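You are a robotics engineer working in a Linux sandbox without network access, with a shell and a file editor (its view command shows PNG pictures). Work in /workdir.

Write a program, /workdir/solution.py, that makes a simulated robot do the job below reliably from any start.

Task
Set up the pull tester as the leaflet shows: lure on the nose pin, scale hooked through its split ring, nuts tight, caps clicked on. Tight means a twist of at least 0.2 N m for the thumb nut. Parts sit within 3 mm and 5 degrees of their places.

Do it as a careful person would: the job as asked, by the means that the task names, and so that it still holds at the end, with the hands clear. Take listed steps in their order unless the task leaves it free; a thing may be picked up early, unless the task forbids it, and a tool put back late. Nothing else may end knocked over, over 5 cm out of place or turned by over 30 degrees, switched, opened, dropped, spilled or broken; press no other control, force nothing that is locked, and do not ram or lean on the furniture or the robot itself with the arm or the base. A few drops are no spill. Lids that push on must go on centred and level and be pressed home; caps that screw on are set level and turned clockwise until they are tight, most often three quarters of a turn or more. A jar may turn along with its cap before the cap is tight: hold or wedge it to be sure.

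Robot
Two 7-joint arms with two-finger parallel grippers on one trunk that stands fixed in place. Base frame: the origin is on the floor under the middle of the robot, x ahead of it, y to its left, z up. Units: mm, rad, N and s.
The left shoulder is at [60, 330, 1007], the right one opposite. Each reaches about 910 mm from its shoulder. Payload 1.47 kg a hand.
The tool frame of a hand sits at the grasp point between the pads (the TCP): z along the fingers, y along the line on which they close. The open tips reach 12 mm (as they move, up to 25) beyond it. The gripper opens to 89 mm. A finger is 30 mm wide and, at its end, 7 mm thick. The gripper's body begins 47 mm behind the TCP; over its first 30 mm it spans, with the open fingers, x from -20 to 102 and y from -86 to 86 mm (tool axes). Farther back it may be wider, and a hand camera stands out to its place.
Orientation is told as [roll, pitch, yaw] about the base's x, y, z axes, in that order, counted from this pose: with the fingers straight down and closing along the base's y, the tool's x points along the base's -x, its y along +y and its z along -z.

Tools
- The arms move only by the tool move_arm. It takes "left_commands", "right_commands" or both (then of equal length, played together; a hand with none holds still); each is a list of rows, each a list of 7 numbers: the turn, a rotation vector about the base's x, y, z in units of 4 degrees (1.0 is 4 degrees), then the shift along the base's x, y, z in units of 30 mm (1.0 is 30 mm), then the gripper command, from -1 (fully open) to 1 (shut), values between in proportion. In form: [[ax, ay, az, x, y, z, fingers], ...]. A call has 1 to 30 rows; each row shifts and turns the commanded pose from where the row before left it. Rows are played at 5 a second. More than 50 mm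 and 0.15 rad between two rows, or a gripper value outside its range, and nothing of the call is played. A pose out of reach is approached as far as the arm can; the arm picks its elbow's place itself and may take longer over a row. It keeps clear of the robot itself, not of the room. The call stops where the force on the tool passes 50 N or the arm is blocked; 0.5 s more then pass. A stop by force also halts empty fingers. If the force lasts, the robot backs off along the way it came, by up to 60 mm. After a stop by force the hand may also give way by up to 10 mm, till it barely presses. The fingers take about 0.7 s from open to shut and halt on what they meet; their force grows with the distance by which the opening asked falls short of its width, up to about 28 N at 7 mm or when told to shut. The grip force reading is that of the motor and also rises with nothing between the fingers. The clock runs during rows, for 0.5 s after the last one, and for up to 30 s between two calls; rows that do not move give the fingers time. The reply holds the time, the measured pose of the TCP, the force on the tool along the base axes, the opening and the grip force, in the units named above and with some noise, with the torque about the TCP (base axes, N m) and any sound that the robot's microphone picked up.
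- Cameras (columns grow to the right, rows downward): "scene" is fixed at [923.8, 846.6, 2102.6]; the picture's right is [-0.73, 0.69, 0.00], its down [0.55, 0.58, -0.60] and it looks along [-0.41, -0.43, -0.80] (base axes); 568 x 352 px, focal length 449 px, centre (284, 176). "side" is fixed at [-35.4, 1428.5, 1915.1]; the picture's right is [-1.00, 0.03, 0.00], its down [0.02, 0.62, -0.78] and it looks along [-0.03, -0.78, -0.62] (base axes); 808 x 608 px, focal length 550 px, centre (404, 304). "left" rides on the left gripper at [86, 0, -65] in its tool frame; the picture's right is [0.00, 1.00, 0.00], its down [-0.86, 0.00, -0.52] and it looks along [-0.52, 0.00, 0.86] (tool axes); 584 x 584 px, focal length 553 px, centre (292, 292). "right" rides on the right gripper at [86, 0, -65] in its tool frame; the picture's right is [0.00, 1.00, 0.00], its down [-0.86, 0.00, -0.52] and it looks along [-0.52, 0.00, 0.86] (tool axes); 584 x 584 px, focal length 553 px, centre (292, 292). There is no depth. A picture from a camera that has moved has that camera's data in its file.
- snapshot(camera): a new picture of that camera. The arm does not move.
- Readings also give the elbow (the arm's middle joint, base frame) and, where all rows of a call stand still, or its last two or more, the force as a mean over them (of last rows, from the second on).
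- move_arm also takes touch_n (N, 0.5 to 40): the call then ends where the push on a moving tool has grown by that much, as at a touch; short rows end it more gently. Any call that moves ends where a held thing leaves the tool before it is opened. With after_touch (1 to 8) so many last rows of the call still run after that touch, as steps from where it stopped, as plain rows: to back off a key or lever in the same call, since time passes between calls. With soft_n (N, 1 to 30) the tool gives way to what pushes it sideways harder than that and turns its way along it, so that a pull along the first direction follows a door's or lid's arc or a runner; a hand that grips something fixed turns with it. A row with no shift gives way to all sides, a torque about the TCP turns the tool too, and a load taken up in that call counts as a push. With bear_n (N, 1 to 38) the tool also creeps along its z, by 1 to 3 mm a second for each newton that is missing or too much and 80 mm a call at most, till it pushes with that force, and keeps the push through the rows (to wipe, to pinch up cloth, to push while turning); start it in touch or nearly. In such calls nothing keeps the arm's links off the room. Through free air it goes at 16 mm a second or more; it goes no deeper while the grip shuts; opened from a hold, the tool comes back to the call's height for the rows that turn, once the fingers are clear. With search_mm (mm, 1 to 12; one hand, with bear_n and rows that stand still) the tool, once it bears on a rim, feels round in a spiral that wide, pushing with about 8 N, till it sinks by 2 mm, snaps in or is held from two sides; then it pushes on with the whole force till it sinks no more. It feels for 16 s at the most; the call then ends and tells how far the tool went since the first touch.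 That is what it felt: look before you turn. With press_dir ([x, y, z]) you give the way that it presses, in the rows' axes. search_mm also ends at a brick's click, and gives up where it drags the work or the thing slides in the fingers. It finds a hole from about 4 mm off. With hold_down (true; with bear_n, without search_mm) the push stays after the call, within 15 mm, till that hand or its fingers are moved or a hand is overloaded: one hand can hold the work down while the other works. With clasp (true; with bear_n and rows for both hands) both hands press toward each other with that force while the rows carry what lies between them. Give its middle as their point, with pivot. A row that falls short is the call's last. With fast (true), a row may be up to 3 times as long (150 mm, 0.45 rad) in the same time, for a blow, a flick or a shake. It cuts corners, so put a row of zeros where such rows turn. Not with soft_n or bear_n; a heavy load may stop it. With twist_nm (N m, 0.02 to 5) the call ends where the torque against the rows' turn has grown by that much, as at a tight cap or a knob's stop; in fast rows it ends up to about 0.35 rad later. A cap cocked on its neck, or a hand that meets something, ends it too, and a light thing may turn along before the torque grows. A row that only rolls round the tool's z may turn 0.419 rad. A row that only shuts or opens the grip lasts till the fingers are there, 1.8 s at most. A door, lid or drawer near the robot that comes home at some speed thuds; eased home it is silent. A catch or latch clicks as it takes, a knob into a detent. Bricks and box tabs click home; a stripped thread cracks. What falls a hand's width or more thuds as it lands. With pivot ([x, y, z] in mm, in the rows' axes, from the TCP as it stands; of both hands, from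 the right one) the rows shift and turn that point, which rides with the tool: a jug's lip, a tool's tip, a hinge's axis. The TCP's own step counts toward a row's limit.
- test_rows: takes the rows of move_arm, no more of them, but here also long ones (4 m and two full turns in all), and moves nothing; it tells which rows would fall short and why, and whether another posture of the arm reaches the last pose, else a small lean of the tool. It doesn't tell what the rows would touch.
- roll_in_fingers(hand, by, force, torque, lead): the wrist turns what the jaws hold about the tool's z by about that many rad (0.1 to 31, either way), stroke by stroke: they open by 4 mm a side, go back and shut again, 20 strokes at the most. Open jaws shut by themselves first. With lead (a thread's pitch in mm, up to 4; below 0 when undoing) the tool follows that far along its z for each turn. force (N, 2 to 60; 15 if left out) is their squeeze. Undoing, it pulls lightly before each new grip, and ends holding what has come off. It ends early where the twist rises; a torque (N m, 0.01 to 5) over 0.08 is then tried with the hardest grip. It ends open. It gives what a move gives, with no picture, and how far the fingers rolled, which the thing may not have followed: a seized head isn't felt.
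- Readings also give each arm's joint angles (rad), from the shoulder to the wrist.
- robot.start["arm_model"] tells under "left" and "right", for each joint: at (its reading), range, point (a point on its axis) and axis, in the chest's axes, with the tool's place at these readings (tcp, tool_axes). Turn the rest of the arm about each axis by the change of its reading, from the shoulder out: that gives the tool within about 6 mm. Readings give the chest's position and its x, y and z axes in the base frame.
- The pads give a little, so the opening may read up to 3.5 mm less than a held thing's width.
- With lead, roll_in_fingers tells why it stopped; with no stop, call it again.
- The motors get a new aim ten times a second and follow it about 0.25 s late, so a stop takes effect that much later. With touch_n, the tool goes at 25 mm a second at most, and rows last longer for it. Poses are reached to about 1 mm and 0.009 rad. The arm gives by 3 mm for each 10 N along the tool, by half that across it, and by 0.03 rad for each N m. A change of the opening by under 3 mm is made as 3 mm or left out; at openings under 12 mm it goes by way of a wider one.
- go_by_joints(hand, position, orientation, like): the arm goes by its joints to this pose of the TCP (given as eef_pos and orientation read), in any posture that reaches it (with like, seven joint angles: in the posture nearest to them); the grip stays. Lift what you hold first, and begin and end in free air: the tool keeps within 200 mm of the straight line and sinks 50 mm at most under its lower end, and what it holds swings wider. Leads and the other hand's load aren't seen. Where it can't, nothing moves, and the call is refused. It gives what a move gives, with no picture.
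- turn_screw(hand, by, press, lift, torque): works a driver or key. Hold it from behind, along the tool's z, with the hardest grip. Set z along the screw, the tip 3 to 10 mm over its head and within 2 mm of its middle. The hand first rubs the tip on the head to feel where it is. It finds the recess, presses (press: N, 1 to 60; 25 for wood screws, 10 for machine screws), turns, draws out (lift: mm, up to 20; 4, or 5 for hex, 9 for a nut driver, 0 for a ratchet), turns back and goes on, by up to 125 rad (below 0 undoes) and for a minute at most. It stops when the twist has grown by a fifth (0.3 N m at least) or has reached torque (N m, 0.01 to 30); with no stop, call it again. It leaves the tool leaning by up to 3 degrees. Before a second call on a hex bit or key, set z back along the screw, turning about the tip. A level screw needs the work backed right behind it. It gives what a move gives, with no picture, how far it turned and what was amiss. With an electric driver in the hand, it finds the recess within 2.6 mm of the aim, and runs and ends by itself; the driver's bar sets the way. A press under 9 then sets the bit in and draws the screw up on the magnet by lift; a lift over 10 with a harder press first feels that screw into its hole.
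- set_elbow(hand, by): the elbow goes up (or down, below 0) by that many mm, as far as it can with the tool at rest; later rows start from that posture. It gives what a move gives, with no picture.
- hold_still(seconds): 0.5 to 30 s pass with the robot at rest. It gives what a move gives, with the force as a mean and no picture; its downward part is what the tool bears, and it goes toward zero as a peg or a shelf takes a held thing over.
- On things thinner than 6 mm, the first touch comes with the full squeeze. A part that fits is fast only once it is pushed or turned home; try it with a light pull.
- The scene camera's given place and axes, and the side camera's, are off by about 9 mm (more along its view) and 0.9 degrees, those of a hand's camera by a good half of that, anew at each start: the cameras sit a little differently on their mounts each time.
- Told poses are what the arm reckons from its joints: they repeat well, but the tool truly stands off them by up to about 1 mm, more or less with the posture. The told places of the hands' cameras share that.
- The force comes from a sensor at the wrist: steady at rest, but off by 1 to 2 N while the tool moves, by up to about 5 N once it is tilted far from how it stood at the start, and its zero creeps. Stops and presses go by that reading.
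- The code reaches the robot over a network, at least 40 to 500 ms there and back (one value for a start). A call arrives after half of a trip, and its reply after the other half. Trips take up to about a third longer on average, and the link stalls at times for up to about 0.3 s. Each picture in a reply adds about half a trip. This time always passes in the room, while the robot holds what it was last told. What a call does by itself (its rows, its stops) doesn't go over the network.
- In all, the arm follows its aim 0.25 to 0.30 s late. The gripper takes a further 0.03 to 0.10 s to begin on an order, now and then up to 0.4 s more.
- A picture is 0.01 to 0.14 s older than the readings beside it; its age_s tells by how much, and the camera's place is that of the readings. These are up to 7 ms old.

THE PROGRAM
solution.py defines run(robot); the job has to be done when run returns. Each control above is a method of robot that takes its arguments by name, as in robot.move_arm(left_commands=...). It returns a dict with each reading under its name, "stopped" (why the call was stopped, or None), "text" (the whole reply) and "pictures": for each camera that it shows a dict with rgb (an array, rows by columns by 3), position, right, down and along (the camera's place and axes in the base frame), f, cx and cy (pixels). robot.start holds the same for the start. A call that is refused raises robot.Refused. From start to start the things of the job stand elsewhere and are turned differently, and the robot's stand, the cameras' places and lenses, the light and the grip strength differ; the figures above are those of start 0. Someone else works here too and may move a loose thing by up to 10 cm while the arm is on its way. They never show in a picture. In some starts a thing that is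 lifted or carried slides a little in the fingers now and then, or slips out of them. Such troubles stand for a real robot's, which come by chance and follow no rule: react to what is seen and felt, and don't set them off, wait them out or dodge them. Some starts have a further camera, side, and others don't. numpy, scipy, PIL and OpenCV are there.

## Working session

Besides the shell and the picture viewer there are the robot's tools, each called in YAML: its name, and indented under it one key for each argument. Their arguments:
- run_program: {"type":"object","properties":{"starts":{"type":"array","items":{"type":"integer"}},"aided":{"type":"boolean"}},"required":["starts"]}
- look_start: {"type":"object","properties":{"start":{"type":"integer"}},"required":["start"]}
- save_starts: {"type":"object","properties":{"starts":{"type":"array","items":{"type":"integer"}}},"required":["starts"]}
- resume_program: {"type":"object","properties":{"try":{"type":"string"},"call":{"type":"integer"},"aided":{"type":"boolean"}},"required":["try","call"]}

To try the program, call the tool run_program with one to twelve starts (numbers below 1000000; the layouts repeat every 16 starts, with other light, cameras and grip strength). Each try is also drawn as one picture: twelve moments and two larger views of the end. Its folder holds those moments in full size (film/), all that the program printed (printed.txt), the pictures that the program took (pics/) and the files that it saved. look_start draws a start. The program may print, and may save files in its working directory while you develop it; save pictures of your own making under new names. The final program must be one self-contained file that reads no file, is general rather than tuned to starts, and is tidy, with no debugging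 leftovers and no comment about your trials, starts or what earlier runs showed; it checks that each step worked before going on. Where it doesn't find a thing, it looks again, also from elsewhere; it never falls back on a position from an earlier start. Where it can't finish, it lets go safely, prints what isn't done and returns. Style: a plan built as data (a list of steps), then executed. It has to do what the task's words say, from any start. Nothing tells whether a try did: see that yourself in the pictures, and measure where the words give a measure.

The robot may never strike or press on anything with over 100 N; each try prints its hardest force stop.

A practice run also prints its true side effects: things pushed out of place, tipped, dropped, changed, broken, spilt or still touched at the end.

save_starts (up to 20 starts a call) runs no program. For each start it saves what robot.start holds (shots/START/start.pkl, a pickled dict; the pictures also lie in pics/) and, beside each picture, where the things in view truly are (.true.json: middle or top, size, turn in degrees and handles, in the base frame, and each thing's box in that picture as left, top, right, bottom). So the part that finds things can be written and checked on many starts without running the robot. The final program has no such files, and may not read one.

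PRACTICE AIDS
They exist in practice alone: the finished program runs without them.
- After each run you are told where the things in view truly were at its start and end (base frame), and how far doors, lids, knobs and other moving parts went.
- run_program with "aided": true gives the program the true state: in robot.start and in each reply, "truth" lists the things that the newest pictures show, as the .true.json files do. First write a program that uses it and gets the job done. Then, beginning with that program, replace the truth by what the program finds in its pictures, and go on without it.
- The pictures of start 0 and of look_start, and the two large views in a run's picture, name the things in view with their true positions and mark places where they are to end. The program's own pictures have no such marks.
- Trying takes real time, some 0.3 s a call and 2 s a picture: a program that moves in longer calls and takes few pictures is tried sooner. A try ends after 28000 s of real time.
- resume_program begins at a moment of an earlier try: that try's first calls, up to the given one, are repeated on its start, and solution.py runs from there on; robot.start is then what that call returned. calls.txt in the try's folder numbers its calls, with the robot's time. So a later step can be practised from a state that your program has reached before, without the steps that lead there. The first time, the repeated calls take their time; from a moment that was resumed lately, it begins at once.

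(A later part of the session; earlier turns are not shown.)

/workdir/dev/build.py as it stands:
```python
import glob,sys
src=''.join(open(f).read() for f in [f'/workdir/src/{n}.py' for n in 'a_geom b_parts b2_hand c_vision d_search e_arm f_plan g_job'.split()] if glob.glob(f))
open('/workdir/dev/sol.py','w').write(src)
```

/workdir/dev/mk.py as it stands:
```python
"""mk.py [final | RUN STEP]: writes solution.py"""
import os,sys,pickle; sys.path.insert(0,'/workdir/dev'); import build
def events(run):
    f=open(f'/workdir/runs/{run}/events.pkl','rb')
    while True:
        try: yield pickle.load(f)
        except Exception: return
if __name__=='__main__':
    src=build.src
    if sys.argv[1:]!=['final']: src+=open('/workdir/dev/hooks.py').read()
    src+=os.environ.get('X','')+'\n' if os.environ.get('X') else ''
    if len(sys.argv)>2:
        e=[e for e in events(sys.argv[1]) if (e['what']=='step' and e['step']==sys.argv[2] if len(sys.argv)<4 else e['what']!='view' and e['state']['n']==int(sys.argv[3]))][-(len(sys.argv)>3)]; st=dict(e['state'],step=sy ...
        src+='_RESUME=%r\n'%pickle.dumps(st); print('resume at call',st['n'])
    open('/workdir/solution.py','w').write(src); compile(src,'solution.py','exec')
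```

```bash
cd /workdir && python3 dev/build.py && awk 'length>120{print FILENAME": "FNR}' dev/sol.py; python3 -m pyflakes dev/sol.py 2>&1 | head; cp -r src data/src_022 && X="_MAXT=3200; _MAXREAL=7000; _MAXSB=8" python3 dev/mk.py && wc -l solution.py && cat dev/hooks.py && nproc && df -h /workdir | tail -1
```

```text
python3.13: No module named pyflakes
2328 solution.py


# ===== development hooks =====
import pickle as _pk, time as _tm, sys as _sys, os as _os, traceback as _tb
np.set_printoptions(precision=2, suppress=True, linewidth=200); cv2.setNumThreads(1)
_NAMES={'lure cradle':CRADLE,'striped pike lure':LURE,'clamp bridge':BRIDGE,'pull lever':LEVER,'brass spring scale':SCALE,'grooved guard post':POST,'amber guard':GUARD,'thumb nut':NUT,'pivot cap':PIVOT_CAP,'peg cap':PEG_CAP,'pull tester bed':BED,'tester board':BOARD,'pull tester leaflet':LEAFLET}
_KINDS={k.name:k for k in _NAMES.values()}
class _D: step=None; drop=[]; log=None; n=0; t=0; truth=[]; job=None; views=[]; events=[]; depth=0; sb=0; failed=0; t0=_tm.time()
def _say(*a):
    _D.log.write('%d %.0fs %.0fc '%(_D.n,_D.t,_tm.process_time())+' '*_D.depth+' '.join(map(str,a))+'\n'); _D.log.flush()
def _cmp(th):
    h=th.shape.hull; c=apply(th.T,(h.max(0)+h.min(0))/2); L=[t for t in _D.truth if _NAMES.get(t['name']) is th.kind]
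    tilt=np.degrees(np.arccos(np.clip(th.T[2,2],-1,1))); s='%s at %s tilt %.1f'%(th.kind.name,c.round(1),tilt)
    if not L: return s
    t=min(L,key=lambda t:norm(c-t['centre'])); ax=th.T[:3,1]; dy=(np.degrees(np.arctan2(-ax[1],-ax[0]))-t['yaw']+180)%360-180
    if len(th.kind.spins) in(2,4): dy=(dy+90)%180-90
    if th.kind.sheet: tilt=min(tilt,180-tilt); t=dict(t,tilt=min(t["tilt"],180-t["tilt"]))
    if th.kind.round or t['tilt']>60: dy=0
    d=c-t['centre']; bad=norm(d)>2.2 or abs(tilt-t['tilt'])>4 or abs(dy)>3
    return s+' /%s err %s dyaw %.0f'%(t['tilt'],d.round(1),dy)+(' BAD' if bad else '')
class _Robot:
    def __init__(s,r): s.r=r; s.start=r.start; s.Refused=r.Refused
    def __getattr__(s,name):
        def f(**k):
            if _D.t>_MAXT+150 or _tm.time()-_D.t0>_MAXREAL: raise SystemError('dev: out of time')
            try: out=getattr(s.r,name)(**k)
            except s.r.Refused as e: _say('REFUSED',name,e); raise
            _D.n+=1; _D.t=out.get('time',_D.t)
            if name=='snapshot':
                _D.truth=out.get('truth') or []; _D.pic=out['pictures'][k['camera']]
            else:
                h=k.get('hand') or ('left' if 'left_commands' in k else 'right'); opt={a:b for a,b in k.items() if a in('touch_n','bear_n','twist_nm')}
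                extra=' / '.join(l for l in out['text'].split('\n') if not l.startswith(('left','right','chest','time')))
                _D.calls.write('%d %s %s %s n%d %s %s %s F%s M%s w%s %s %s\n'%(_D.n,_D.t,name[:2],h[0],len(k.get(h+'_commands',[])),opt or '',out[h+'_eef_pos'],out[h+'_orientation'],out[h+'_contact_force'],out[h+'_ft_torque'],out[h+'_gripper_width'],out[h+'_finger_force'],extra[:330])); _D.calls.flush()
                if 'bear_n' in k or any(w in extra.lower() for w in('click','thud','crack','sound','hear','micro')) or (out['stopped'] and not opt): _say('  >',extra[:260])
            return out
        return f
def _state(job):
    r=job.room
    return dict(n=_D.n,lens=[(a.lens.mount.copy(),a.lens.shift.copy(),a.lens.grey,(a.lens.matrix.copy(),a.lens.vector.copy()),a.opening) for a in job.arms],tight=set(job.fitted),fast=r and [(t.caught,t.fast) for t in r.things],
      things=r and [(t.kind.name,t.T.copy(),t.home) for t in r.things],bare=r and np.packbits(r.bare),table=r and r.table,
      parts={k:r.things.index(t) for k,t in job.parts.items() if t in r.things})
def _restore(job,s):
    for a,(m,sh,g,b,o) in zip(job.arms,s['lens']): a.lens.mount,a.lens.shift,a.lens.grey,a.opening=m.copy(),sh.copy(),g,o; a.lens.matrix,a.lens.vector=b if type(b) is tuple else (a.lens.matrix,a.lens.vector)
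    th=[Thing(_KINDS[k],T.copy()) for k,T,_ in s['things']]
    for t,(_,_,h) in zip(th,s['things']): t.home=h
    job.room=r=Room(th[0],th[1]); r.things=th; r.table=s['table']; r.bare=np.unpackbits(s['bare'])[:r.bare.size].reshape(r.bare.shape)>0
    job.parts={k:th[i] for k,i in s['parts'].items()}; job.fitted=set(s['tight'])
    for t,f in zip(th,s.get('fast',[])): t.caught,t.fast=f
def _event(what,**k):
    _pk.dump(dict(what=what,state=_state(_D.job),truth=_D.truth,**k),_D.ev); _D.ev.flush()
def _wrap(cls,name,before=None,after=None):
    f=getattr(cls,name) if cls else globals()[name]
    def g(*a,**k):
        c=before(*a,**k) if before else None
        out=f(*a,**k)
        if after: after(out,c,*a,**k)
        return out
    setattr(cls,name,g) if cls else globals().__setitem__(name,g)
def _looked(v,c,arm):
    v.n=_D.n; p=_D.pic
    _pk.dump(dict(what='view',n=_D.n,arm=arm.name,pic={k:x for k,x in p.items() if k!='rgb'},png=cv2.imencode('.png',np.ascontiguousarray(p['rgb']))[1],tool=v.told@inv(CAMERA),w=float(arm.read('gripper_width')),truth=_D.truth),_D.ev); _D.ev.flush()
def _lean(T): return np.degrees(np.arccos(np.clip(-T[2,2],-1,1)))*np.sign(T[2,0]+1e-6)
def _err(job,th,step):
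    g=job.place(step,th.T); return 'off %s %s'%((th.middle-apply(g,th.kind.middle)).round(1),np.degrees(offset(g,th.T)[3:]).round(1))
def _install():
    _wrap(Arm,'look',after=_looked)
    _wrap(Job,'survey',after=lambda o,c,j:[_say('lens',[np.r_[a.lens.mount[:3],a.lens.mount[3:]*1e3,a.lens.shift].round(1) for a in j.arms],'bed',j.room.bed.T[:3,3],'missing',[k.name for k in j.missing()])])
    _wrap(Job,'gather',before=lambda j,v,*a,**k:(j.missing() and _event('gather',views=[x.n for x in v],args=a),len(j.room.things))[1],after=lambda o,c,j,*a,**k:[_say('found',_cmp(t) if a[1:] else '%s %s'%(t.kind.name,t.middle.round()),'%.1f/%.2f'%(t.odds,t.borne)) for t in j.room.things[c:]])
    def step0(j,s): _D.step=s; _event('step',step=s.name); _say('=====',s.name)
    _wrap(Job,'carry_out',before=step0)
    _wrap(Job,'refit',before=lambda j,t,v,m,h:(_event('refit',thing=j.room.things.index(t),views=[x.n for x in v],args=(m,h)),t.middle)[1],after=lambda o,c,j,t,*a:_say('refit',_cmp(t),'moved %.1f'%norm(t.middle-c)) if o else _say('LOST',t.kind.name,c.round()))
    _wrap(Job,'refit_bed',before=lambda j,v:j.room.bed.T.copy(),after=lambda o,c,j,v:norm(offset(c,j.room.bed.T)*[1,1,1,0,0,150])>.6 and _say('bed moved',offset(c,j.room.bed.T)[[0,1,2,5]]*[1,1,1,57],'now',j.room.bed.T[:3,3]))
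    _wrap(Job,'locate',after=lambda t,c,j,s:norm(t.middle-apply(j.place(s),t.kind.middle))<20 and _say('sits?',_err(j,t,s)))
    _wrap(None,'plan_carry',before=lambda a,t,*r:_event('plan',thing=_D.job.room.things.index(t),step=_D.step.name),after=lambda c,_,a,t,*r:_say('carry',c.arm.name,'w',c.width,'lean %.0f>%.0f'%(_lean(c.tool),_lean(c.end@c.grasp)),'tip',apply(c.grasp,fingertip(c.width)*EZ).round(1),'last' if c.last else 'via %s tilt %.0f'%(c.end[:3,3].round(),np.degrees(np.arccos(np.clip(c.end[2,2],-1,1))))))
    _wrap(Twister,'__init__',after=lambda _,c,o,*a:_say('strokes',o.arm.name,'lean %.0f'%_lean(o.grasp),'span %.0f'%np.degrees(o.span),'tip',apply(o.grasp,fingertip(25)*EZ).round(1)))
    _wrap(Twister,'stroke',after=lambda o,c,t,b,m:(o[1] or m>.3) and _say('stroke %.2f'%m,'%.2f'%o[0],o[1]))
    _wrap(Twister,'test',after=lambda o,c,t:_say('test %.2f'%o))
    _wrap(Job,'press',before=lambda j,c,s:_say('PRESS'))
    _wrap(Job,'find_bed',before=lambda j,*a:_say('FIND BED'),after=lambda o,c,j,*a:_say('bed now',_cmp(j.room.bed)))
    _wrap(Job,'obstacle',after=lambda o,c,j,*a:o and _say('OBSTACLE',o.kind.name,o.middle.round()))
    _wrap(Job,'slide',before=lambda j,*a:_say('SLIDE'))
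    _wrap(Job,'sweep',before=lambda j,*a:j.room and _say('SWEEP',[k.name for k in j.missing()]))
    _wrap(None,'choose_shove',before=lambda a,t,*r:_event('shove',thing=_D.job.room.things.index(t),step=_D.step.name),after=lambda o,c,*a:_say('SHOVE',o[0].name,'lean %.0f'%_lean(o[1][0]),o[1][:,:3,3].round().tolist(),'DRAG'*o[2]))
    _wrap(Job,'recheck',before=lambda j,t,v:_event('recheck',thing=j.room.things.index(t),views=[x.n for x in v]),after=lambda o,c,j,t,v:t not in j.room.things and _say('FORGOT',_cmp(t)))
    rise=Job.rise
    def rise2(j,arm):
        rise(j,arm)
        if arm.held and _D.step.name in _D.drop: _D.drop.remove(_D.step.name); _say('DEV DROP'); arm.fingers(89); arm.fingers(0)
    Job.rise=rise2
    _wrap(None,'confirm',before=lambda t,v,r:(_event('confirm',thing=r.things.index(t),views=[x.n for x in t.views+[v]]),t.T.copy())[1],after=lambda o,c,t,*a:(not o or norm(t.T[:3,3]-c[:3,3])>.7) and _say('confirm',o,(t.T[:3,3]-c[:3,3]).round(1)))
    _wrap(None,'find_in_hand',before=lambda v,t,o:_event('hand',thing=_D.job.room.things.index(t),views=[v.n],step=_D.step.name))
    def load(o,c,j,arm):
        t=arm.held; d=apply(arm.grip,t.kind.middle)-apply(c,t.kind.middle); _say('load slid',d.round(1),np.degrees(rotvec(arm.grip[:3,:3]@c[:3,:3].T)).round(1),_err(j,t,_D.step))
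    _wrap(Job,'check_load',before=lambda j,a:a.grip.copy(),after=load)
    init=Setback.__init__
    def sb(s,*a): _say('SETBACK',*a); _D.sb+=not isinstance(s,Slip); init(s,*a)
    Setback.__init__=sb
    loc=Job.locate
    def loc2(j,s):
        if _D.sb>=_MAXSB: raise Impasse('dev: too many setbacks')
        if _D.t>_MAXT: raise Impasse('dev: time')
        return loc(j,s)
    Job.locate=loc2
    co=Job.carry_out
    def co2(j,s):
        outer=(_D.step,_D.sb); _D.sb=0; _D.depth+=1
        try: co(j,s)
        except Impasse as e:
            _say('FAILED',s.name,e); _D.failed+=1
            if _D.failed>=3 or s.name in('cradle','lever'): raise
        finally: _D.step,_D.sb=outer; _D.depth-=1
    Job.carry_out=co2
_run=run
def run(robot):
    _D.log=open('mylog.txt','w'); _D.calls=open('mycalls.txt','w'); _D.ev=open('events.pkl','wb'); _install()
    init=Job.__init__
    def new(s,r):
        init(s,r); _D.job=s; s.troubles=s.troubles[:2]
        if _RESUME:
            st=_pk.loads(_RESUME); _restore(s,st); _D.n=st['n']; s.survey=lambda:None
            del PLAN[:[x.name for x in PLAN].index(st['step'])]
    Job.__init__=new
    _say('cwd',_os.getcwd(),robot.start['left_eef_pos'])
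    skip=_SKIP.get(round(float(robot.start['left_eef_pos'][0]),1),_SKIP.get(0,()))
    PLAN[:]=[x for x in PLAN if x.name not in skip]
    _D.drop=list(_DROP.get(round(float(robot.start['left_eef_pos'][0]),1),()))
    try: _run(_Robot(robot))
    except Exception: _say(_tb.format_exc()); raise
    _say('END')
_RESUME=None; _MAXSB=3; _MAXT=1500; _MAXREAL=2400; _SKIP={}; _DROP={}
2
/dev/vda        252G  9.8G   72G  13% /
```

```bash
cd /workdir && cat src/g_job.py
```

```text
# ---------------------------------------------------------------------------
# The job
# ---------------------------------------------------------------------------

class Step:
    """One picture of the leaflet: a part, and its place in the bed's frame.

    entry: how high over its place the part can first touch what it goes onto;
    feel: whether it is felt into its holes;
    lead_in: (shift along y, height over the entry, tilt about x) for a part that goes in with one corner first;
    onto: the earlier steps whose parts a mishap may put out of place before this one is on;
    mates: (earlier step, point) pairs, for a part that goes onto others, however those have come to sit;
    rest: how far above its place it may come to rest, till it is screwed down (by `thread` mm) or pressed home;
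    glide: how far above its place it may be let go, to glide down by itself."""

    def __init__(self, name, kind, place, turn=0.0, entry=0.0, feel=True, lead_in=((0, 1.5, 0), (0, -3, 0)),
                 onto=(), mates=(), rest=0.0, thread=0.0, glide=0.0):
        self.name, self.kind, self.place = name, kind, pose(place, rot(turn * EZ))
        self.entry, self.feel, self.lead_in, self.onto, self.mates = entry, feel, lead_in, onto, mates
        self.rest, self.thread, self.glide, self.clicks = rest, thread, glide, rest > 0 and not thread

    def way(self, side):
        """The last stretch of the part's way, as poses in the frame of its place, each with a pace."""
        lead_in = [(pose((0, side * y, self.entry + z), rot(side * tilt * EX)), SLOW) for y, z, tilt in self.lead_in]
        nearly, home = pose(min(self.thread + 3, self.entry - 3) * EZ), pose((self.thread - 1.5) * EZ)
        return [*lead_in, (nearly, STEADY), (home, SLOW)]


CORNER_FIRST = ((2.5, 6, 0.12), (2.5, 0, 0.12), (-2, 0, 0.12), (-2, -5, 0), (0, -10, 0))
PLAN = [
    Step('cradle', CRADLE, (0, STUD_Y, 0), entry=50),
    Step('lure', LURE, (0, 104, 21), entry=9, feel=False),
    Step('bridge', BRIDGE, (0, STUD_Y, 12), entry=38, onto=['lure']),
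    Step('far nut', NUT, (STUD_X, STUD_Y, 38), entry=12, rest=8, thread=6.4),
    Step('near nut', NUT, (-STUD_X, STUD_Y, 38), entry=12, rest=8, thread=6.4),
    Step('lever', LEVER, PIVOT, turn=0.015, entry=21.5),
    Step('pivot cap', PIVOT_CAP, (*PIVOT[:2], 12), entry=10, rest=5),
    Step('scale', SCALE, (0, -51, 18.2), entry=17, feel=False, onto=['lever']),
    Step('peg cap', PEG_CAP, (0, -130.45, 31), entry=11, rest=5,
         onto=['lever', 'scale'], mates=[('lever', (PEG_X, 0, 0))]),
    Step('left post', POST, (SOCKET_X, SOCKET_YS[0] + 0.3, 0), entry=13),
    Step('right post', POST, (SOCKET_X, SOCKET_YS[1] - 0.3, 0), turn=PI, entry=13),
    Step('guard', GUARD, (SOCKET_X, 22, 14), entry=46, feel=False, lead_in=CORNER_FIRST, glide=24,
         onto=['left post', 'right post'], mates=[('left post', (0, -4, 0)), ('right post', (0, -4, 0))]),
]
STEPS = {step.name: step for step in PLAN}
PLAN += [STEPS['lever'], STEPS['scale']]        # these two can still shift, so they get a last look
SEARCH_ORDER = (CRADLE, SCALE, LEVER, BRIDGE, LURE, GUARD, POST, NUT, PEG_CAP, PIVOT_CAP)
SWEEPS = [np.array(shift, float) for shift in ((0, 0, 0), (-50, 70, -30), (30, -70, -60))]
TRIES = 25


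class Job:
    def __init__(self, robot):
        readings = dict(robot.start)
        self.arms = [Arm(robot, name, readings) for name in ('left', 'right')]
        self.troubles = (Setback, robot.Refused, ValueError, cv2.error)     # the last two: a picture made no sense
        self.room, self.parts = None, {}
        self.fitted = set()         # the steps that have been seen done
        self.bed_lost = False       # whether a view has not shown the bed where it was taken to be
        self.unseen = []            # the kinds of part that the last sweep did not find
        self.random = np.random.default_rng(0)

    # -- looking

    def ground(self, without=None):
        return Ground(self.room.table, self.room.without(without)) if self.room else Ground(TABLE_HEIGHT, [])

    def use(self, arm):
        for other in self.arms:
            if other is not arm:
                other.park(self.ground())
        return arm

    def view_from(self, arm, T):
        if arm.opening < WIDEST:
            arm.fingers(WIDEST)
        self.use(arm).travel(T, self.ground())
        return arm.look()

    def sweep(self, shift):
        """Pictures of the whole table from above."""
        views = []
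        for arm in self.arms:
            for x, y in ((620, 490), (700, 350), (620, 210), (700, 70), (560, 60)):
                eye = np.array([x, y * arm.side, TABLE_HEIGHT + 450]) + shift
                T = facing(eye, eye + (15, 0.1 * eye[1], -450), EX)
                if np.isfinite(arm.strain(T)):
                    views.append(self.view_from(arm, T))
        return views

    def close_views(self, target, distance, count, taken=(), arms=None, rolled=0.0, without=None):
        views, grounds = list(taken), (self.ground(), self.ground(without))
        face = without.T[:3, 0] if without and without.kind.sheet else EZ
        for _ in range(count):
            arm, T = choose_view(arms or self.arms, target, distance, *grounds, views, rolled, face)
            views.append(self.view_from(arm, T))
        return views

    def survey(self):
        """Finds board, bed and leaflet, learns how the hands' cameras sit, and finds the parts."""
        views = []
        for shift in SWEEPS:
            views += self.sweep(shift)
            found = find_board(views)
            if found is not None:
                break
        else:
            raise Setback('the board is not to be seen')
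        board, bed = Thing(BOARD, found), Thing(BED, found @ pose(BED_ON_BOARD))
        calibrate(views, [board, bed], ROUGH[:2], 1)
        for arm in self.arms:
            arm.lens.grey = board_grey([view for view in views if view.lens is arm.lens], board, bed)
        self.room = Room(board, bed)
        self.room.add_leaflet(views)
        close = []
        for arm in self.arms[::-1]:
            close += self.close_views(apply(bed.T, (0, 70 * arm.side, 5)), 245, 4, arms=[arm], rolled=3)
        calibrate(views + close, [board, bed], ROUGH + FINE, 6)
        self.room.level()
        colour_odds.cache_clear()
        self.room.chart_table(views)
        self.gather(views)

    def missing(self):
        kinds = [step.kind for step in STEPS.values()]
        for thing in self.room.things:
            if thing.kind in kinds:
                kinds.remove(thing.kind)
        return sorted(kinds, key=SEARCH_ORDER.index)

    def gather(self, views, middle=WORKSPACE[0], half=WORKSPACE[1], phantoms=()):
        """Adds the missing parts that these views show, but none where a phantom was taken for one."""
        for kind in self.missing():
            thing = Search(kind, views, self.room, self.room.things + list(phantoms)).find(middle, half)
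            if thing:
                self.room.things.append(thing)

    def fit_bed(self, views, T):
        """Fits the bed from this pose on; tells how much of its edges the views then bear out, and how much is due."""
        room = self.room
        room.move_bed(shifted(T, (room.table + BOARD_THICKNESS + BED_THICKNESS - T[2, 3]) * EZ))
        for _ in range(8):
            before = room.bed.T
            fit(views, {room.bed: [0.8, 0.8, 0.1, 1e-4, 1e-4, 0.005]}, room.things, ROUGH + FINE)
            room.move_bed(room.bed.T)
            if norm(offset(before, room.bed.T) * (1, 1, 1, 0, 0, 150)) < 1:
                break
        return support(views, room.bed, room.things)

    def refit_bed(self, views):
        """Follows the bed, which stands loose, and the parts on it."""
        bed, start = self.room.bed, self.room.bed.T
        if np.mean([view.inside(view.project(apply(bed.T, bed.shape.skin))).mean() for view in views]) < 0.1:
            return
        borne, due = self.fit_bed(views, start)
        if borne < 0.47 * due - 4:      # it may have caught on the wrong edges
            fits = [(borne + 0.06 * due, due, bed.T)]
            fits += [(*self.fit_bed(views, shifted(start, 5 * way)), bed.T) for way in (EX, -EX, EY, -EY)]
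            borne, due, best = max(fits, key=lambda found: found[0] / (found[1] + 15))
            self.room.move_bed(best)
            self.bed_lost |= borne < 0.43 * due - 12

    def find_bed(self, but):
        """Seeks the bed anew, round the place where it was, and also the loose parts but one."""
        views, room = self.sweep(SWEEPS[0]), self.room
        starts = shifted(room.bed.T, [(x, y, 0) for x, y in itertools.product((-60, 0, 60), repeat=2)])
        found = Search(BED, views, room, [room.board]).climb(starts, 20, 0.1, 0, 12)[0]
        room.move_bed(found)
        self.refit_bed(views)
        self.bed_lost = False
        for other in room.loose(but):
            self.recheck(other, views)
        self.gather(views)

    def refit(self, thing, views, middle, half):
        """Brings a part's pose up to date, and tells whether the views show it."""
        level = math.inf if thing.home is None else thing.home[2, 3] + 1
        search = Search(thing.kind, views, self.room, self.room.without(thing), level)
        places = [self.place(STEPS[name], thing.T) for name, part in self.parts.items() if part is thing]
        known = [thing.T] + [T for T in places if norm(apply(T, thing.kind.middle) - thing.middle) < 35]
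        found = search.find(middle, half, [T for T in known if search.weigh(T)[2] > 0.3])
        if found:
            thing.T, thing.views = found.T, views
        return bool(found)

    def inspect(self, thing):
        """Looks closely at a part and at what lies round it; a part that is no longer there is forgotten."""
        middle, distance = thing.middle, max(205, 2.5 * norm(thing.shape.hull - thing.kind.middle).max())
        views = self.close_views(middle, distance, 2, without=thing)
        self.refit_bed(views)
        if self.bed_lost:
            self.find_bed(thing)
        if not self.refit(thing, views, middle, (50, 50)):
            views = self.close_views(middle, 330, 1, views, without=thing)
            if not self.refit(thing, views, middle, (150, 150)):
                self.room.things.remove(thing)
            return False
        for other in self.room.loose(thing):
            if norm(other.middle - middle) < 130 + other.shape.radius:
                self.recheck(other, views)
        self.gather(views, middle, (170, 170))
        return norm(thing.middle - middle) < 45

    def recheck(self, thing, views):
        """Forgets a part if these views show its spot, and not the part."""
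        search = Search(thing.kind, views, self.room, self.room.without(thing))
        if search.weigh(thing.T)[2] > 0.7:
            again = search.sharpen(thing.T, ROUGH + FINE, thing.kind.leaning(thing.T) < 0.04)
            if not search.likely(again):
                self.room.things.remove(thing)
            elif not thing.views:
                thing.T = again.T

    def locate(self, step):
        """The part for this step, seen closely just now."""
        sweeps, phantoms = SWEEPS[1:] + SWEEPS, []
        for _ in range(12):
            if self.parts.get(step.name) not in self.room.things:
                goal = apply(self.room.bed.T, step.place[:3, 3])
                self.parts[step.name] = min((thing for thing in self.room.loose() if thing.kind is step.kind),
                                            key=lambda thing: norm(thing.middle - goal), default=None)
            thing = self.parts[step.name]
            if sweeps and (not thing or any(kind not in self.unseen for kind in self.missing())):
                self.gather(self.sweep(sweeps.pop(0)), phantoms=phantoms[1:])
                self.unseen = self.missing()
            elif thing and self.inspect(thing):
                return thing
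            elif thing and thing not in self.room.things:
                phantoms.append(thing)
        raise Impasse(f'the {step.kind.name} is not to be found')

    def check_load(self, arm):
        """Sees how the part sits in the fingers, and returns that view."""
        view, thing = arm.look(), arm.held
        thing.T = view.tool @ arm.grip
        thing.T = find_in_hand(view, thing, self.room.without(thing))
        arm.grip = inv(view.tool) @ thing.T
        thing.T = arm.T @ arm.grip
        return view

    # -- places

    def place(self, step, T=None):
        """Where the part is to end; of its turns that are all the same, the one nearest to T."""
        goal = self.room.bed.T @ step.place
        if step.mates:
            meant = np.array([apply(self.room.bed.T @ STEPS[name].place, point) for name, point in step.mates])
            actual = np.array([apply(self.parts[name].T, point) for name, point in step.mates])
            if len(meant) > 1:
                goal = turned(goal, swing(meant[1] - meant[0], actual[1] - actual[0]) * EZ, goal[:3, 3])
            goal = shifted(goal, (actual - meant).mean(0) * (1, 1, 0))
        if T is None:
            return goal
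        if step.kind.round:
            D = inv(goal) @ T
            return goal @ pose(R=rot(math.atan2(D[1, 0] - D[0, 1], D[0, 0] + D[1, 1]) * EZ))
        return max(goal @ step.kind.spins, key=lambda spun: (spun * T)[:3, :3].sum())

    def sits(self, thing, step, proud=0.0, slack=1.0, aside=0.0):
        """Whether the part is in its place, or at most so many mm above it and beside it."""
        goal, centre = self.place(step, thing.T), (thing.shape.hull.max(0) + thing.shape.hull.min(0)) / 2
        shift = apply(thing.T, centre) - apply(goal, centre)
        turn = offset(goal, thing.T)[3:] * ((1, 0.4, 1) if thing.kind is LURE else 1)
        return (norm(shift[:2]) < 2.3 * slack + aside and -4 < shift[2] < proud + 1.5 * slack
                and norm(turn) < 0.07 * slack)

    # -- handling

    def rise(self, arm):
        clear = shifted(arm.T, 25 * (EZ if arm.held else approach(arm.T)))
        arm.move((clear, STEADY), (arm.above(clear, self.room.table), QUICK / 2))

    def descend(self, arm, T, height):
        """Goes over a pose of the tool and down to this height above it, or as far as open fingers have room."""
        hover, ground = arm.raised(T, height), self.ground(arm.held)
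        if not arm.held:
            hover = arm.raised(hover, max(0, 8 - ground.gap(apply(hover, np.vstack(hand_points(0, WIDEST))), 6)))
        self.use(arm).travel(arm.above(hover, self.room.table), ground)
        arm.move((hover, QUICK), touch_n=6)

    def pick(self, thing, carry):
        arm, thing.T = carry.arm, carry.start
        relative = inv(carry.start) @ carry.tool
        tips = apply(carry.tool, hand_outline(carry.width, carry.width)[:16])[:, 2].min()
        self.descend(arm, shifted(carry.tool, 20 * approach(carry.tool)),
                     max(apply(thing.T, thing.shape.hull)[:, 2].max() - tips, 10))
        view = arm.look()
        if not confirm(thing, view, self.room):
            raise Setback(f'the {thing.kind.name} is no longer where it was')
        tool = thing.T @ relative
        if np.ptp(apply(thing.T, thing.shape.hull)[:, 2]) < 5:
            tool = shifted(tool, -EZ)       # so that the fingertips brush the ground as they shut
        arm.fingers(carry.width + 2 * SLACK)
        arm.follow([(shifted(tool, 20 * approach(tool)), STEADY), (shifted(tool, 4 * approach(tool)), STEADY),
                    (tool, SLOW)], touch_n=5)
        if norm(arm.T[:3, 3] - tool[:3, 3]) > 2.5:
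            raise Miss(f'the fingers did not get round the {thing.kind.name}')
        arm.fingers(0)
        if not -4 < arm.read('gripper_width') - carry.width < 2.5:
            arm.fingers(carry.width + 2 * SLACK)
            raise Miss(f'the fingers did not close on the {thing.kind.name}')
        slid = offset(np.eye(4), inv(arm.T) @ thing.T @ carry.grasp) * (1, 0, 1, 0, 1, 0)
        arm.held, arm.grip = thing, stepped(np.eye(4), slid) @ inv(carry.grasp)

    def let_go(self, arm, width):
        arm.held = None
        arm.fingers(width + 2 * SLACK)

    def set_down(self, arm, T):
        self.descend(arm, T @ inv(arm.grip), 20)
        self.check_load(arm)
        tool = T @ inv(arm.grip)
        arm.follow([(shifted(tool, 15 * EZ), STEADY), (shifted(tool, 4 * EZ), STEADY), (shifted(tool, -3 * EZ), SLOW)],
                   touch_n=3)
        if arm.T[2, 3] > tool[2, 3] + 6:
            raise Setback(f'something lies where the {arm.held.kind.name} was to be set down')

    def insert(self, arm, step, place, tool, side):
        """Takes the held part down to this place. Where it comes to bear on a rim, the hand feels for the way in."""
        way = step.way(side)
        arm.follow([(place @ T @ inv(place) @ tool, pace) for T, pace in way], touch_n=4)
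        if step.feel and arm.T[2, 3] > tool[2, 3] + step.entry - (4 if step.rest else 7):
            arm.stay(3, bear_n=8, search_mm=4, press_dir=[0, 0, -1])
            found = (arm.held.T - place)[:3, 3]
            home = shifted(tool, found * (1, 1, 0) + way[-1][0][:3, 3])
            arm.follow([(shifted(tool, found), SLOW), (home, SLOW)], touch_n=4)
        arm.stay()

    def seat(self, arm, step, end):
        thing = arm.held
        self.descend(arm, end @ inv(arm.grip), step.entry + 8)
        for attempt in range(4):
            self.refit_bed([self.check_load(arm)])
            if self.bed_lost:
                raise Setback('the bed is no longer where it was')
            aside = 0.5 * attempt * self.random.normal(size=3) * (1, 1, 0)
            place, tool = (shifted(T, aside) for T in (self.place(step), self.place(step, thing.T) @ inv(arm.grip)))
            far_off = norm(arm.T[:2, 3] - tool[:2, 3]) > 5
            arm.move((shifted(tool, (step.entry + 5) * EZ), STEADY), touch_n=6)
            if far_off:
                continue
            self.insert(arm, step, place, tool, (-1) ** attempt)
            self.refit_bed([self.check_load(arm)])
            if arm.snapped or self.sits(thing, step, step.rest + step.glide, 1.4, 4 * step.feel):
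                if step.clicks and not arm.snapped:
                    arm.follow([(shifted(arm.T, -14 * EZ), SLOW)], touch_n=20)
                return
            arm.move((shifted(arm.T, (tool[2, 3] + step.entry + 8 - arm.T[2, 3]) * EZ), STEADY))
        self.bed_lost = True
        raise Setback(f'the {step.name} does not go into its place')

    def station(self, thing, step):
        return Station(self.arms, step.kind, self.place(step), self.ground(thing), step.entry + 8)

    def plan(self, thing, goals, centred, doubt, focuses=()):
        """A carry toward one of the goals; the more doubt there is, the more it may differ from the last one."""
        grasps = Grasps(thing.kind)
        return plan_carry(self.arms, thing, goals, self.room, norm(grasps.spot[:, :2]) / 12 * centred,
                          doubt * self.random.random((len(self.arms), len(grasps.T))),
                          [focus + doubt * self.random.normal(size=2) * (15, 50) for focus in focuses])

    def carry(self, thing, carry, step=None):
        """Picks the part up, and seats it as the step says or else sets it down."""
        arm, arm.snapped = carry.arm, False
        try:
            self.pick(thing, carry)
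            self.rise(arm)
            if step:
                self.seat(arm, step, carry.end)
            else:
                self.set_down(arm, carry.end)
        except self.troubles:
            self.put_back(arm, carry.start)
            raise
        finally:
            self.let_go(arm, carry.width)
            self.rise(arm)
            thing.caught = bool(step) and step.clicks and arm.snapped

    def bring(self, thing, step, doubt):
        """Carries the part to its place, or to the next stopover on the way there."""
        carry = self.plan(thing, [self.station(thing, step)], step.feel, doubt, FOCUSES)
        self.carry(thing, carry, step if carry.last else None)

    def obstacle(self, thing, step):
        """The loose part, if there is one, that leaves no room at this one's place for it or for the hand."""
        there = Thing(step.kind, self.place(step))
        cloud, distance = apply(there.T, there.shape.cloud), lambda other: norm(other.middle - there.middle)
        near = sorted((other for other in self.room.loose(thing) if distance(other) < 200), key=distance)
        under = [other for other in near if Ground(self.room.table, [other]).gap(cloud, 3) < 1]
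        if under or near and np.isinf(self.station(thing, step).costs.min()):
            return (under or near)[0]
        return None

    def put_aside(self, thing, step, doubt):
        """Carries a part that is in the way of this step to an empty spot."""
        ground = Ground(self.room.table, self.room.things + [Thing(step.kind, self.place(step))])
        ways = [way for focus in FOCUSES[2:] for way in stopovers(self.arms, thing.kind, self.room, ground, focus)]
        if not ways:
            raise Miss(f'there is no empty spot for the {thing.kind.name}')
        self.carry(thing, self.plan(thing, [put for put, get, _ in ways if put is get], False, doubt))

    def put_back(self, arm, T):
        """Sets down what the hand holds where it came from, or failing that, on what is under it."""
        try:
            if arm.held:
                self.rise(arm)
                self.set_down(arm, T)
        except self.troubles:
            if arm.held:
                arm.follow([(shifted(arm.T, (self.room.table - arm.T[2, 3]) * EZ), STEADY)], touch_n=4)

    def slide(self, thing, step, doubt):
        """Puts a fitted part that has shifted back in its place, without lifting it."""
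        carry = self.plan(thing, [self.station(thing, step)], step.feel, doubt)
        arm = carry.arm
        try:
            self.pick(thing, carry)
            tool = self.place(step, thing.T) @ inv(arm.grip)
            arm.follow([(shifted(tool, (arm.T[2, 3] - tool[2, 3]) * EZ), SLOW)], touch_n=4)
        finally:
            self.let_go(arm, carry.width)
            self.rise(arm)

    def shove(self, thing):
        """Moves a part that can't be gripped where it lies out into the open, unless it turns out to lie elsewhere."""
        views = self.sweep(SWEEPS[self.random.integers(len(SWEEPS))])
        rival = Search(thing.kind, views, self.room, self.room.without(thing)).find(*WORKSPACE, [thing.T])
        if rival and rival.borne > 0.55 and norm(rival.middle - thing.middle) > 40:
            thing.T = rival.T
            return
        arm, (first, last), drags = choose_shove(self.arms, thing, self.room, self.random)
        self.descend(arm, first, 45)
        try:
            arm.fingers(0)
            arm.follow([(shifted(first, 4 * EZ), STEADY), (shifted(first, -5 * drags * EZ), SLOW)], touch_n=4)
            last = shifted(last, (arm.T[2, 3] - first[2, 3]) * EZ)
            if drags:
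                arm.follow([(arm.T, SLOW)] * 4 + [(last, 2 * SLOW)], bear_n=5, press_dir=[0, 0, -1])
            else:
                arm.follow([(last, STEADY)], touch_n=5)
        finally:
            self.rise(arm)

    def screw(self, nut, step):
        """Turns the nut down till it resists or should be down, pulls it tight, and measures the twist it bears."""
        place = self.place(step)
        twister = Twister(self.arms, place, self.ground(nut))
        arm, turned_by = twister.arm, 0
        due = (nut.T[2, 3] - place[2, 3] + 1) / PITCH * 2 * PI
        self.descend(arm, twister.tool(0), 35)
        try:
            arm.fingers(twister.width + 2 * SLACK)
            arm.move((twister.tool(0), STEADY), touch_n=6)
            nut.caught = True
            while turned_by < (step.thread / PITCH + 4) * 2 * PI:
                angle, resisted = twister.stroke(twister.span, TIGHT)
                turned_by += max(angle, 1.5)
                if resisted or turned_by > due:
                    twister.stroke(1.6, 2 * TIGHT)
                    if twister.test() > TIGHT:
                        nut.fast = True
                        return
                    due = turned_by + 2 * PI
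            raise Setback(f'the {step.name} does not get tight')
        finally:
            self.let_go(arm, twister.width)
            self.rise(arm)

    def press(self, cap, step):
        """Pushes a cap home with the ends of the shut fingers. One that takes two pushes silently was home before."""
        top = apply(cap.T, cap.shape.hull[:, 2].max() * EZ)
        cost, arm, (tool,) = rate_pushes(self.arms, top[None], [self.ground(cap)])
        if np.isinf(cost):
            raise Setback(f'no hand can press the {step.name}')
        self.descend(arm, tool, 20)
        try:
            arm.snapped = False
            arm.fingers(0)
            arm.follow([(shifted(tool, 4 * EZ), STEADY), (shifted(tool, -6 * EZ), SLOW)], touch_n=4)
            arm.stay(12, bear_n=26, press_dir=[0, 0, -1])
        finally:
            self.rise(arm)
        cap.caught, cap.fast = True, arm.snapped or cap.caught

    def carry_out(self, step):
        """Looks at the step's part and does the next thing that it needs, till a look shows that it needs nothing."""
        doubt, misses, shaken = 0, 0, False
        for _ in range(TRIES):
            try:
                thing = self.locate(step)
                if norm(thing.middle - apply(self.place(step), step.kind.middle)) > 15:
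                    thing.home, thing.caught, thing.fast = None, False, False
                if thing.caught or self.sits(thing, step, step.rest):
                    if thing.fast or not step.rest:
                        thing.home = inv(self.room.bed.T) @ thing.T
                        self.fitted.add(step.name)
                        return
                    (self.press if step.clicks else self.screw)(thing, step)
                elif step.name in self.fitted and self.sits(thing, step, slack=6):
                    self.slide(thing, step, doubt)
                elif shaken and step.onto:
                    for name in step.onto:
                        self.carry_out(STEPS[name])
                else:
                    thing.home, obstacle = None, self.obstacle(thing, step)
                    if obstacle and not self.inspect(obstacle):
                        continue
                    if misses == 2:
                        self.shove(obstacle or thing)
                    elif obstacle:
                        self.put_aside(obstacle, step, doubt)
                    else:
                        self.bring(thing, step, doubt)
                misses, shaken = 0, False
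            except self.troubles as trouble:
                print(f'{step.name}: {trouble}')
                doubt = min(doubt + (not isinstance(trouble, Slip)), 3)
                misses = misses + 1 if isinstance(trouble, Miss) else 0
                shaken = not misses
        raise Impasse(f'the {step.name} could not be fitted')

    def finish(self):
        """Takes the hands away."""
        for arm in self.arms:
            try:
                arm.park(self.ground())
            except self.troubles as trouble:
                print(f'The {arm.name} hand is not parked: {trouble}')


def run(robot):
    job, left = Job(robot), list(PLAN)
    try:
        job.survey()
        while left:
            job.carry_out(left[0])
            left.pop(0)
    except (Impasse, *job.troubles) as reason:
        print(f'Stopped: {reason}.')
    job.finish()
    print('Not done: ' + ', '.join(step.name for step in left) if left else 'The pull tester is set up.')
```

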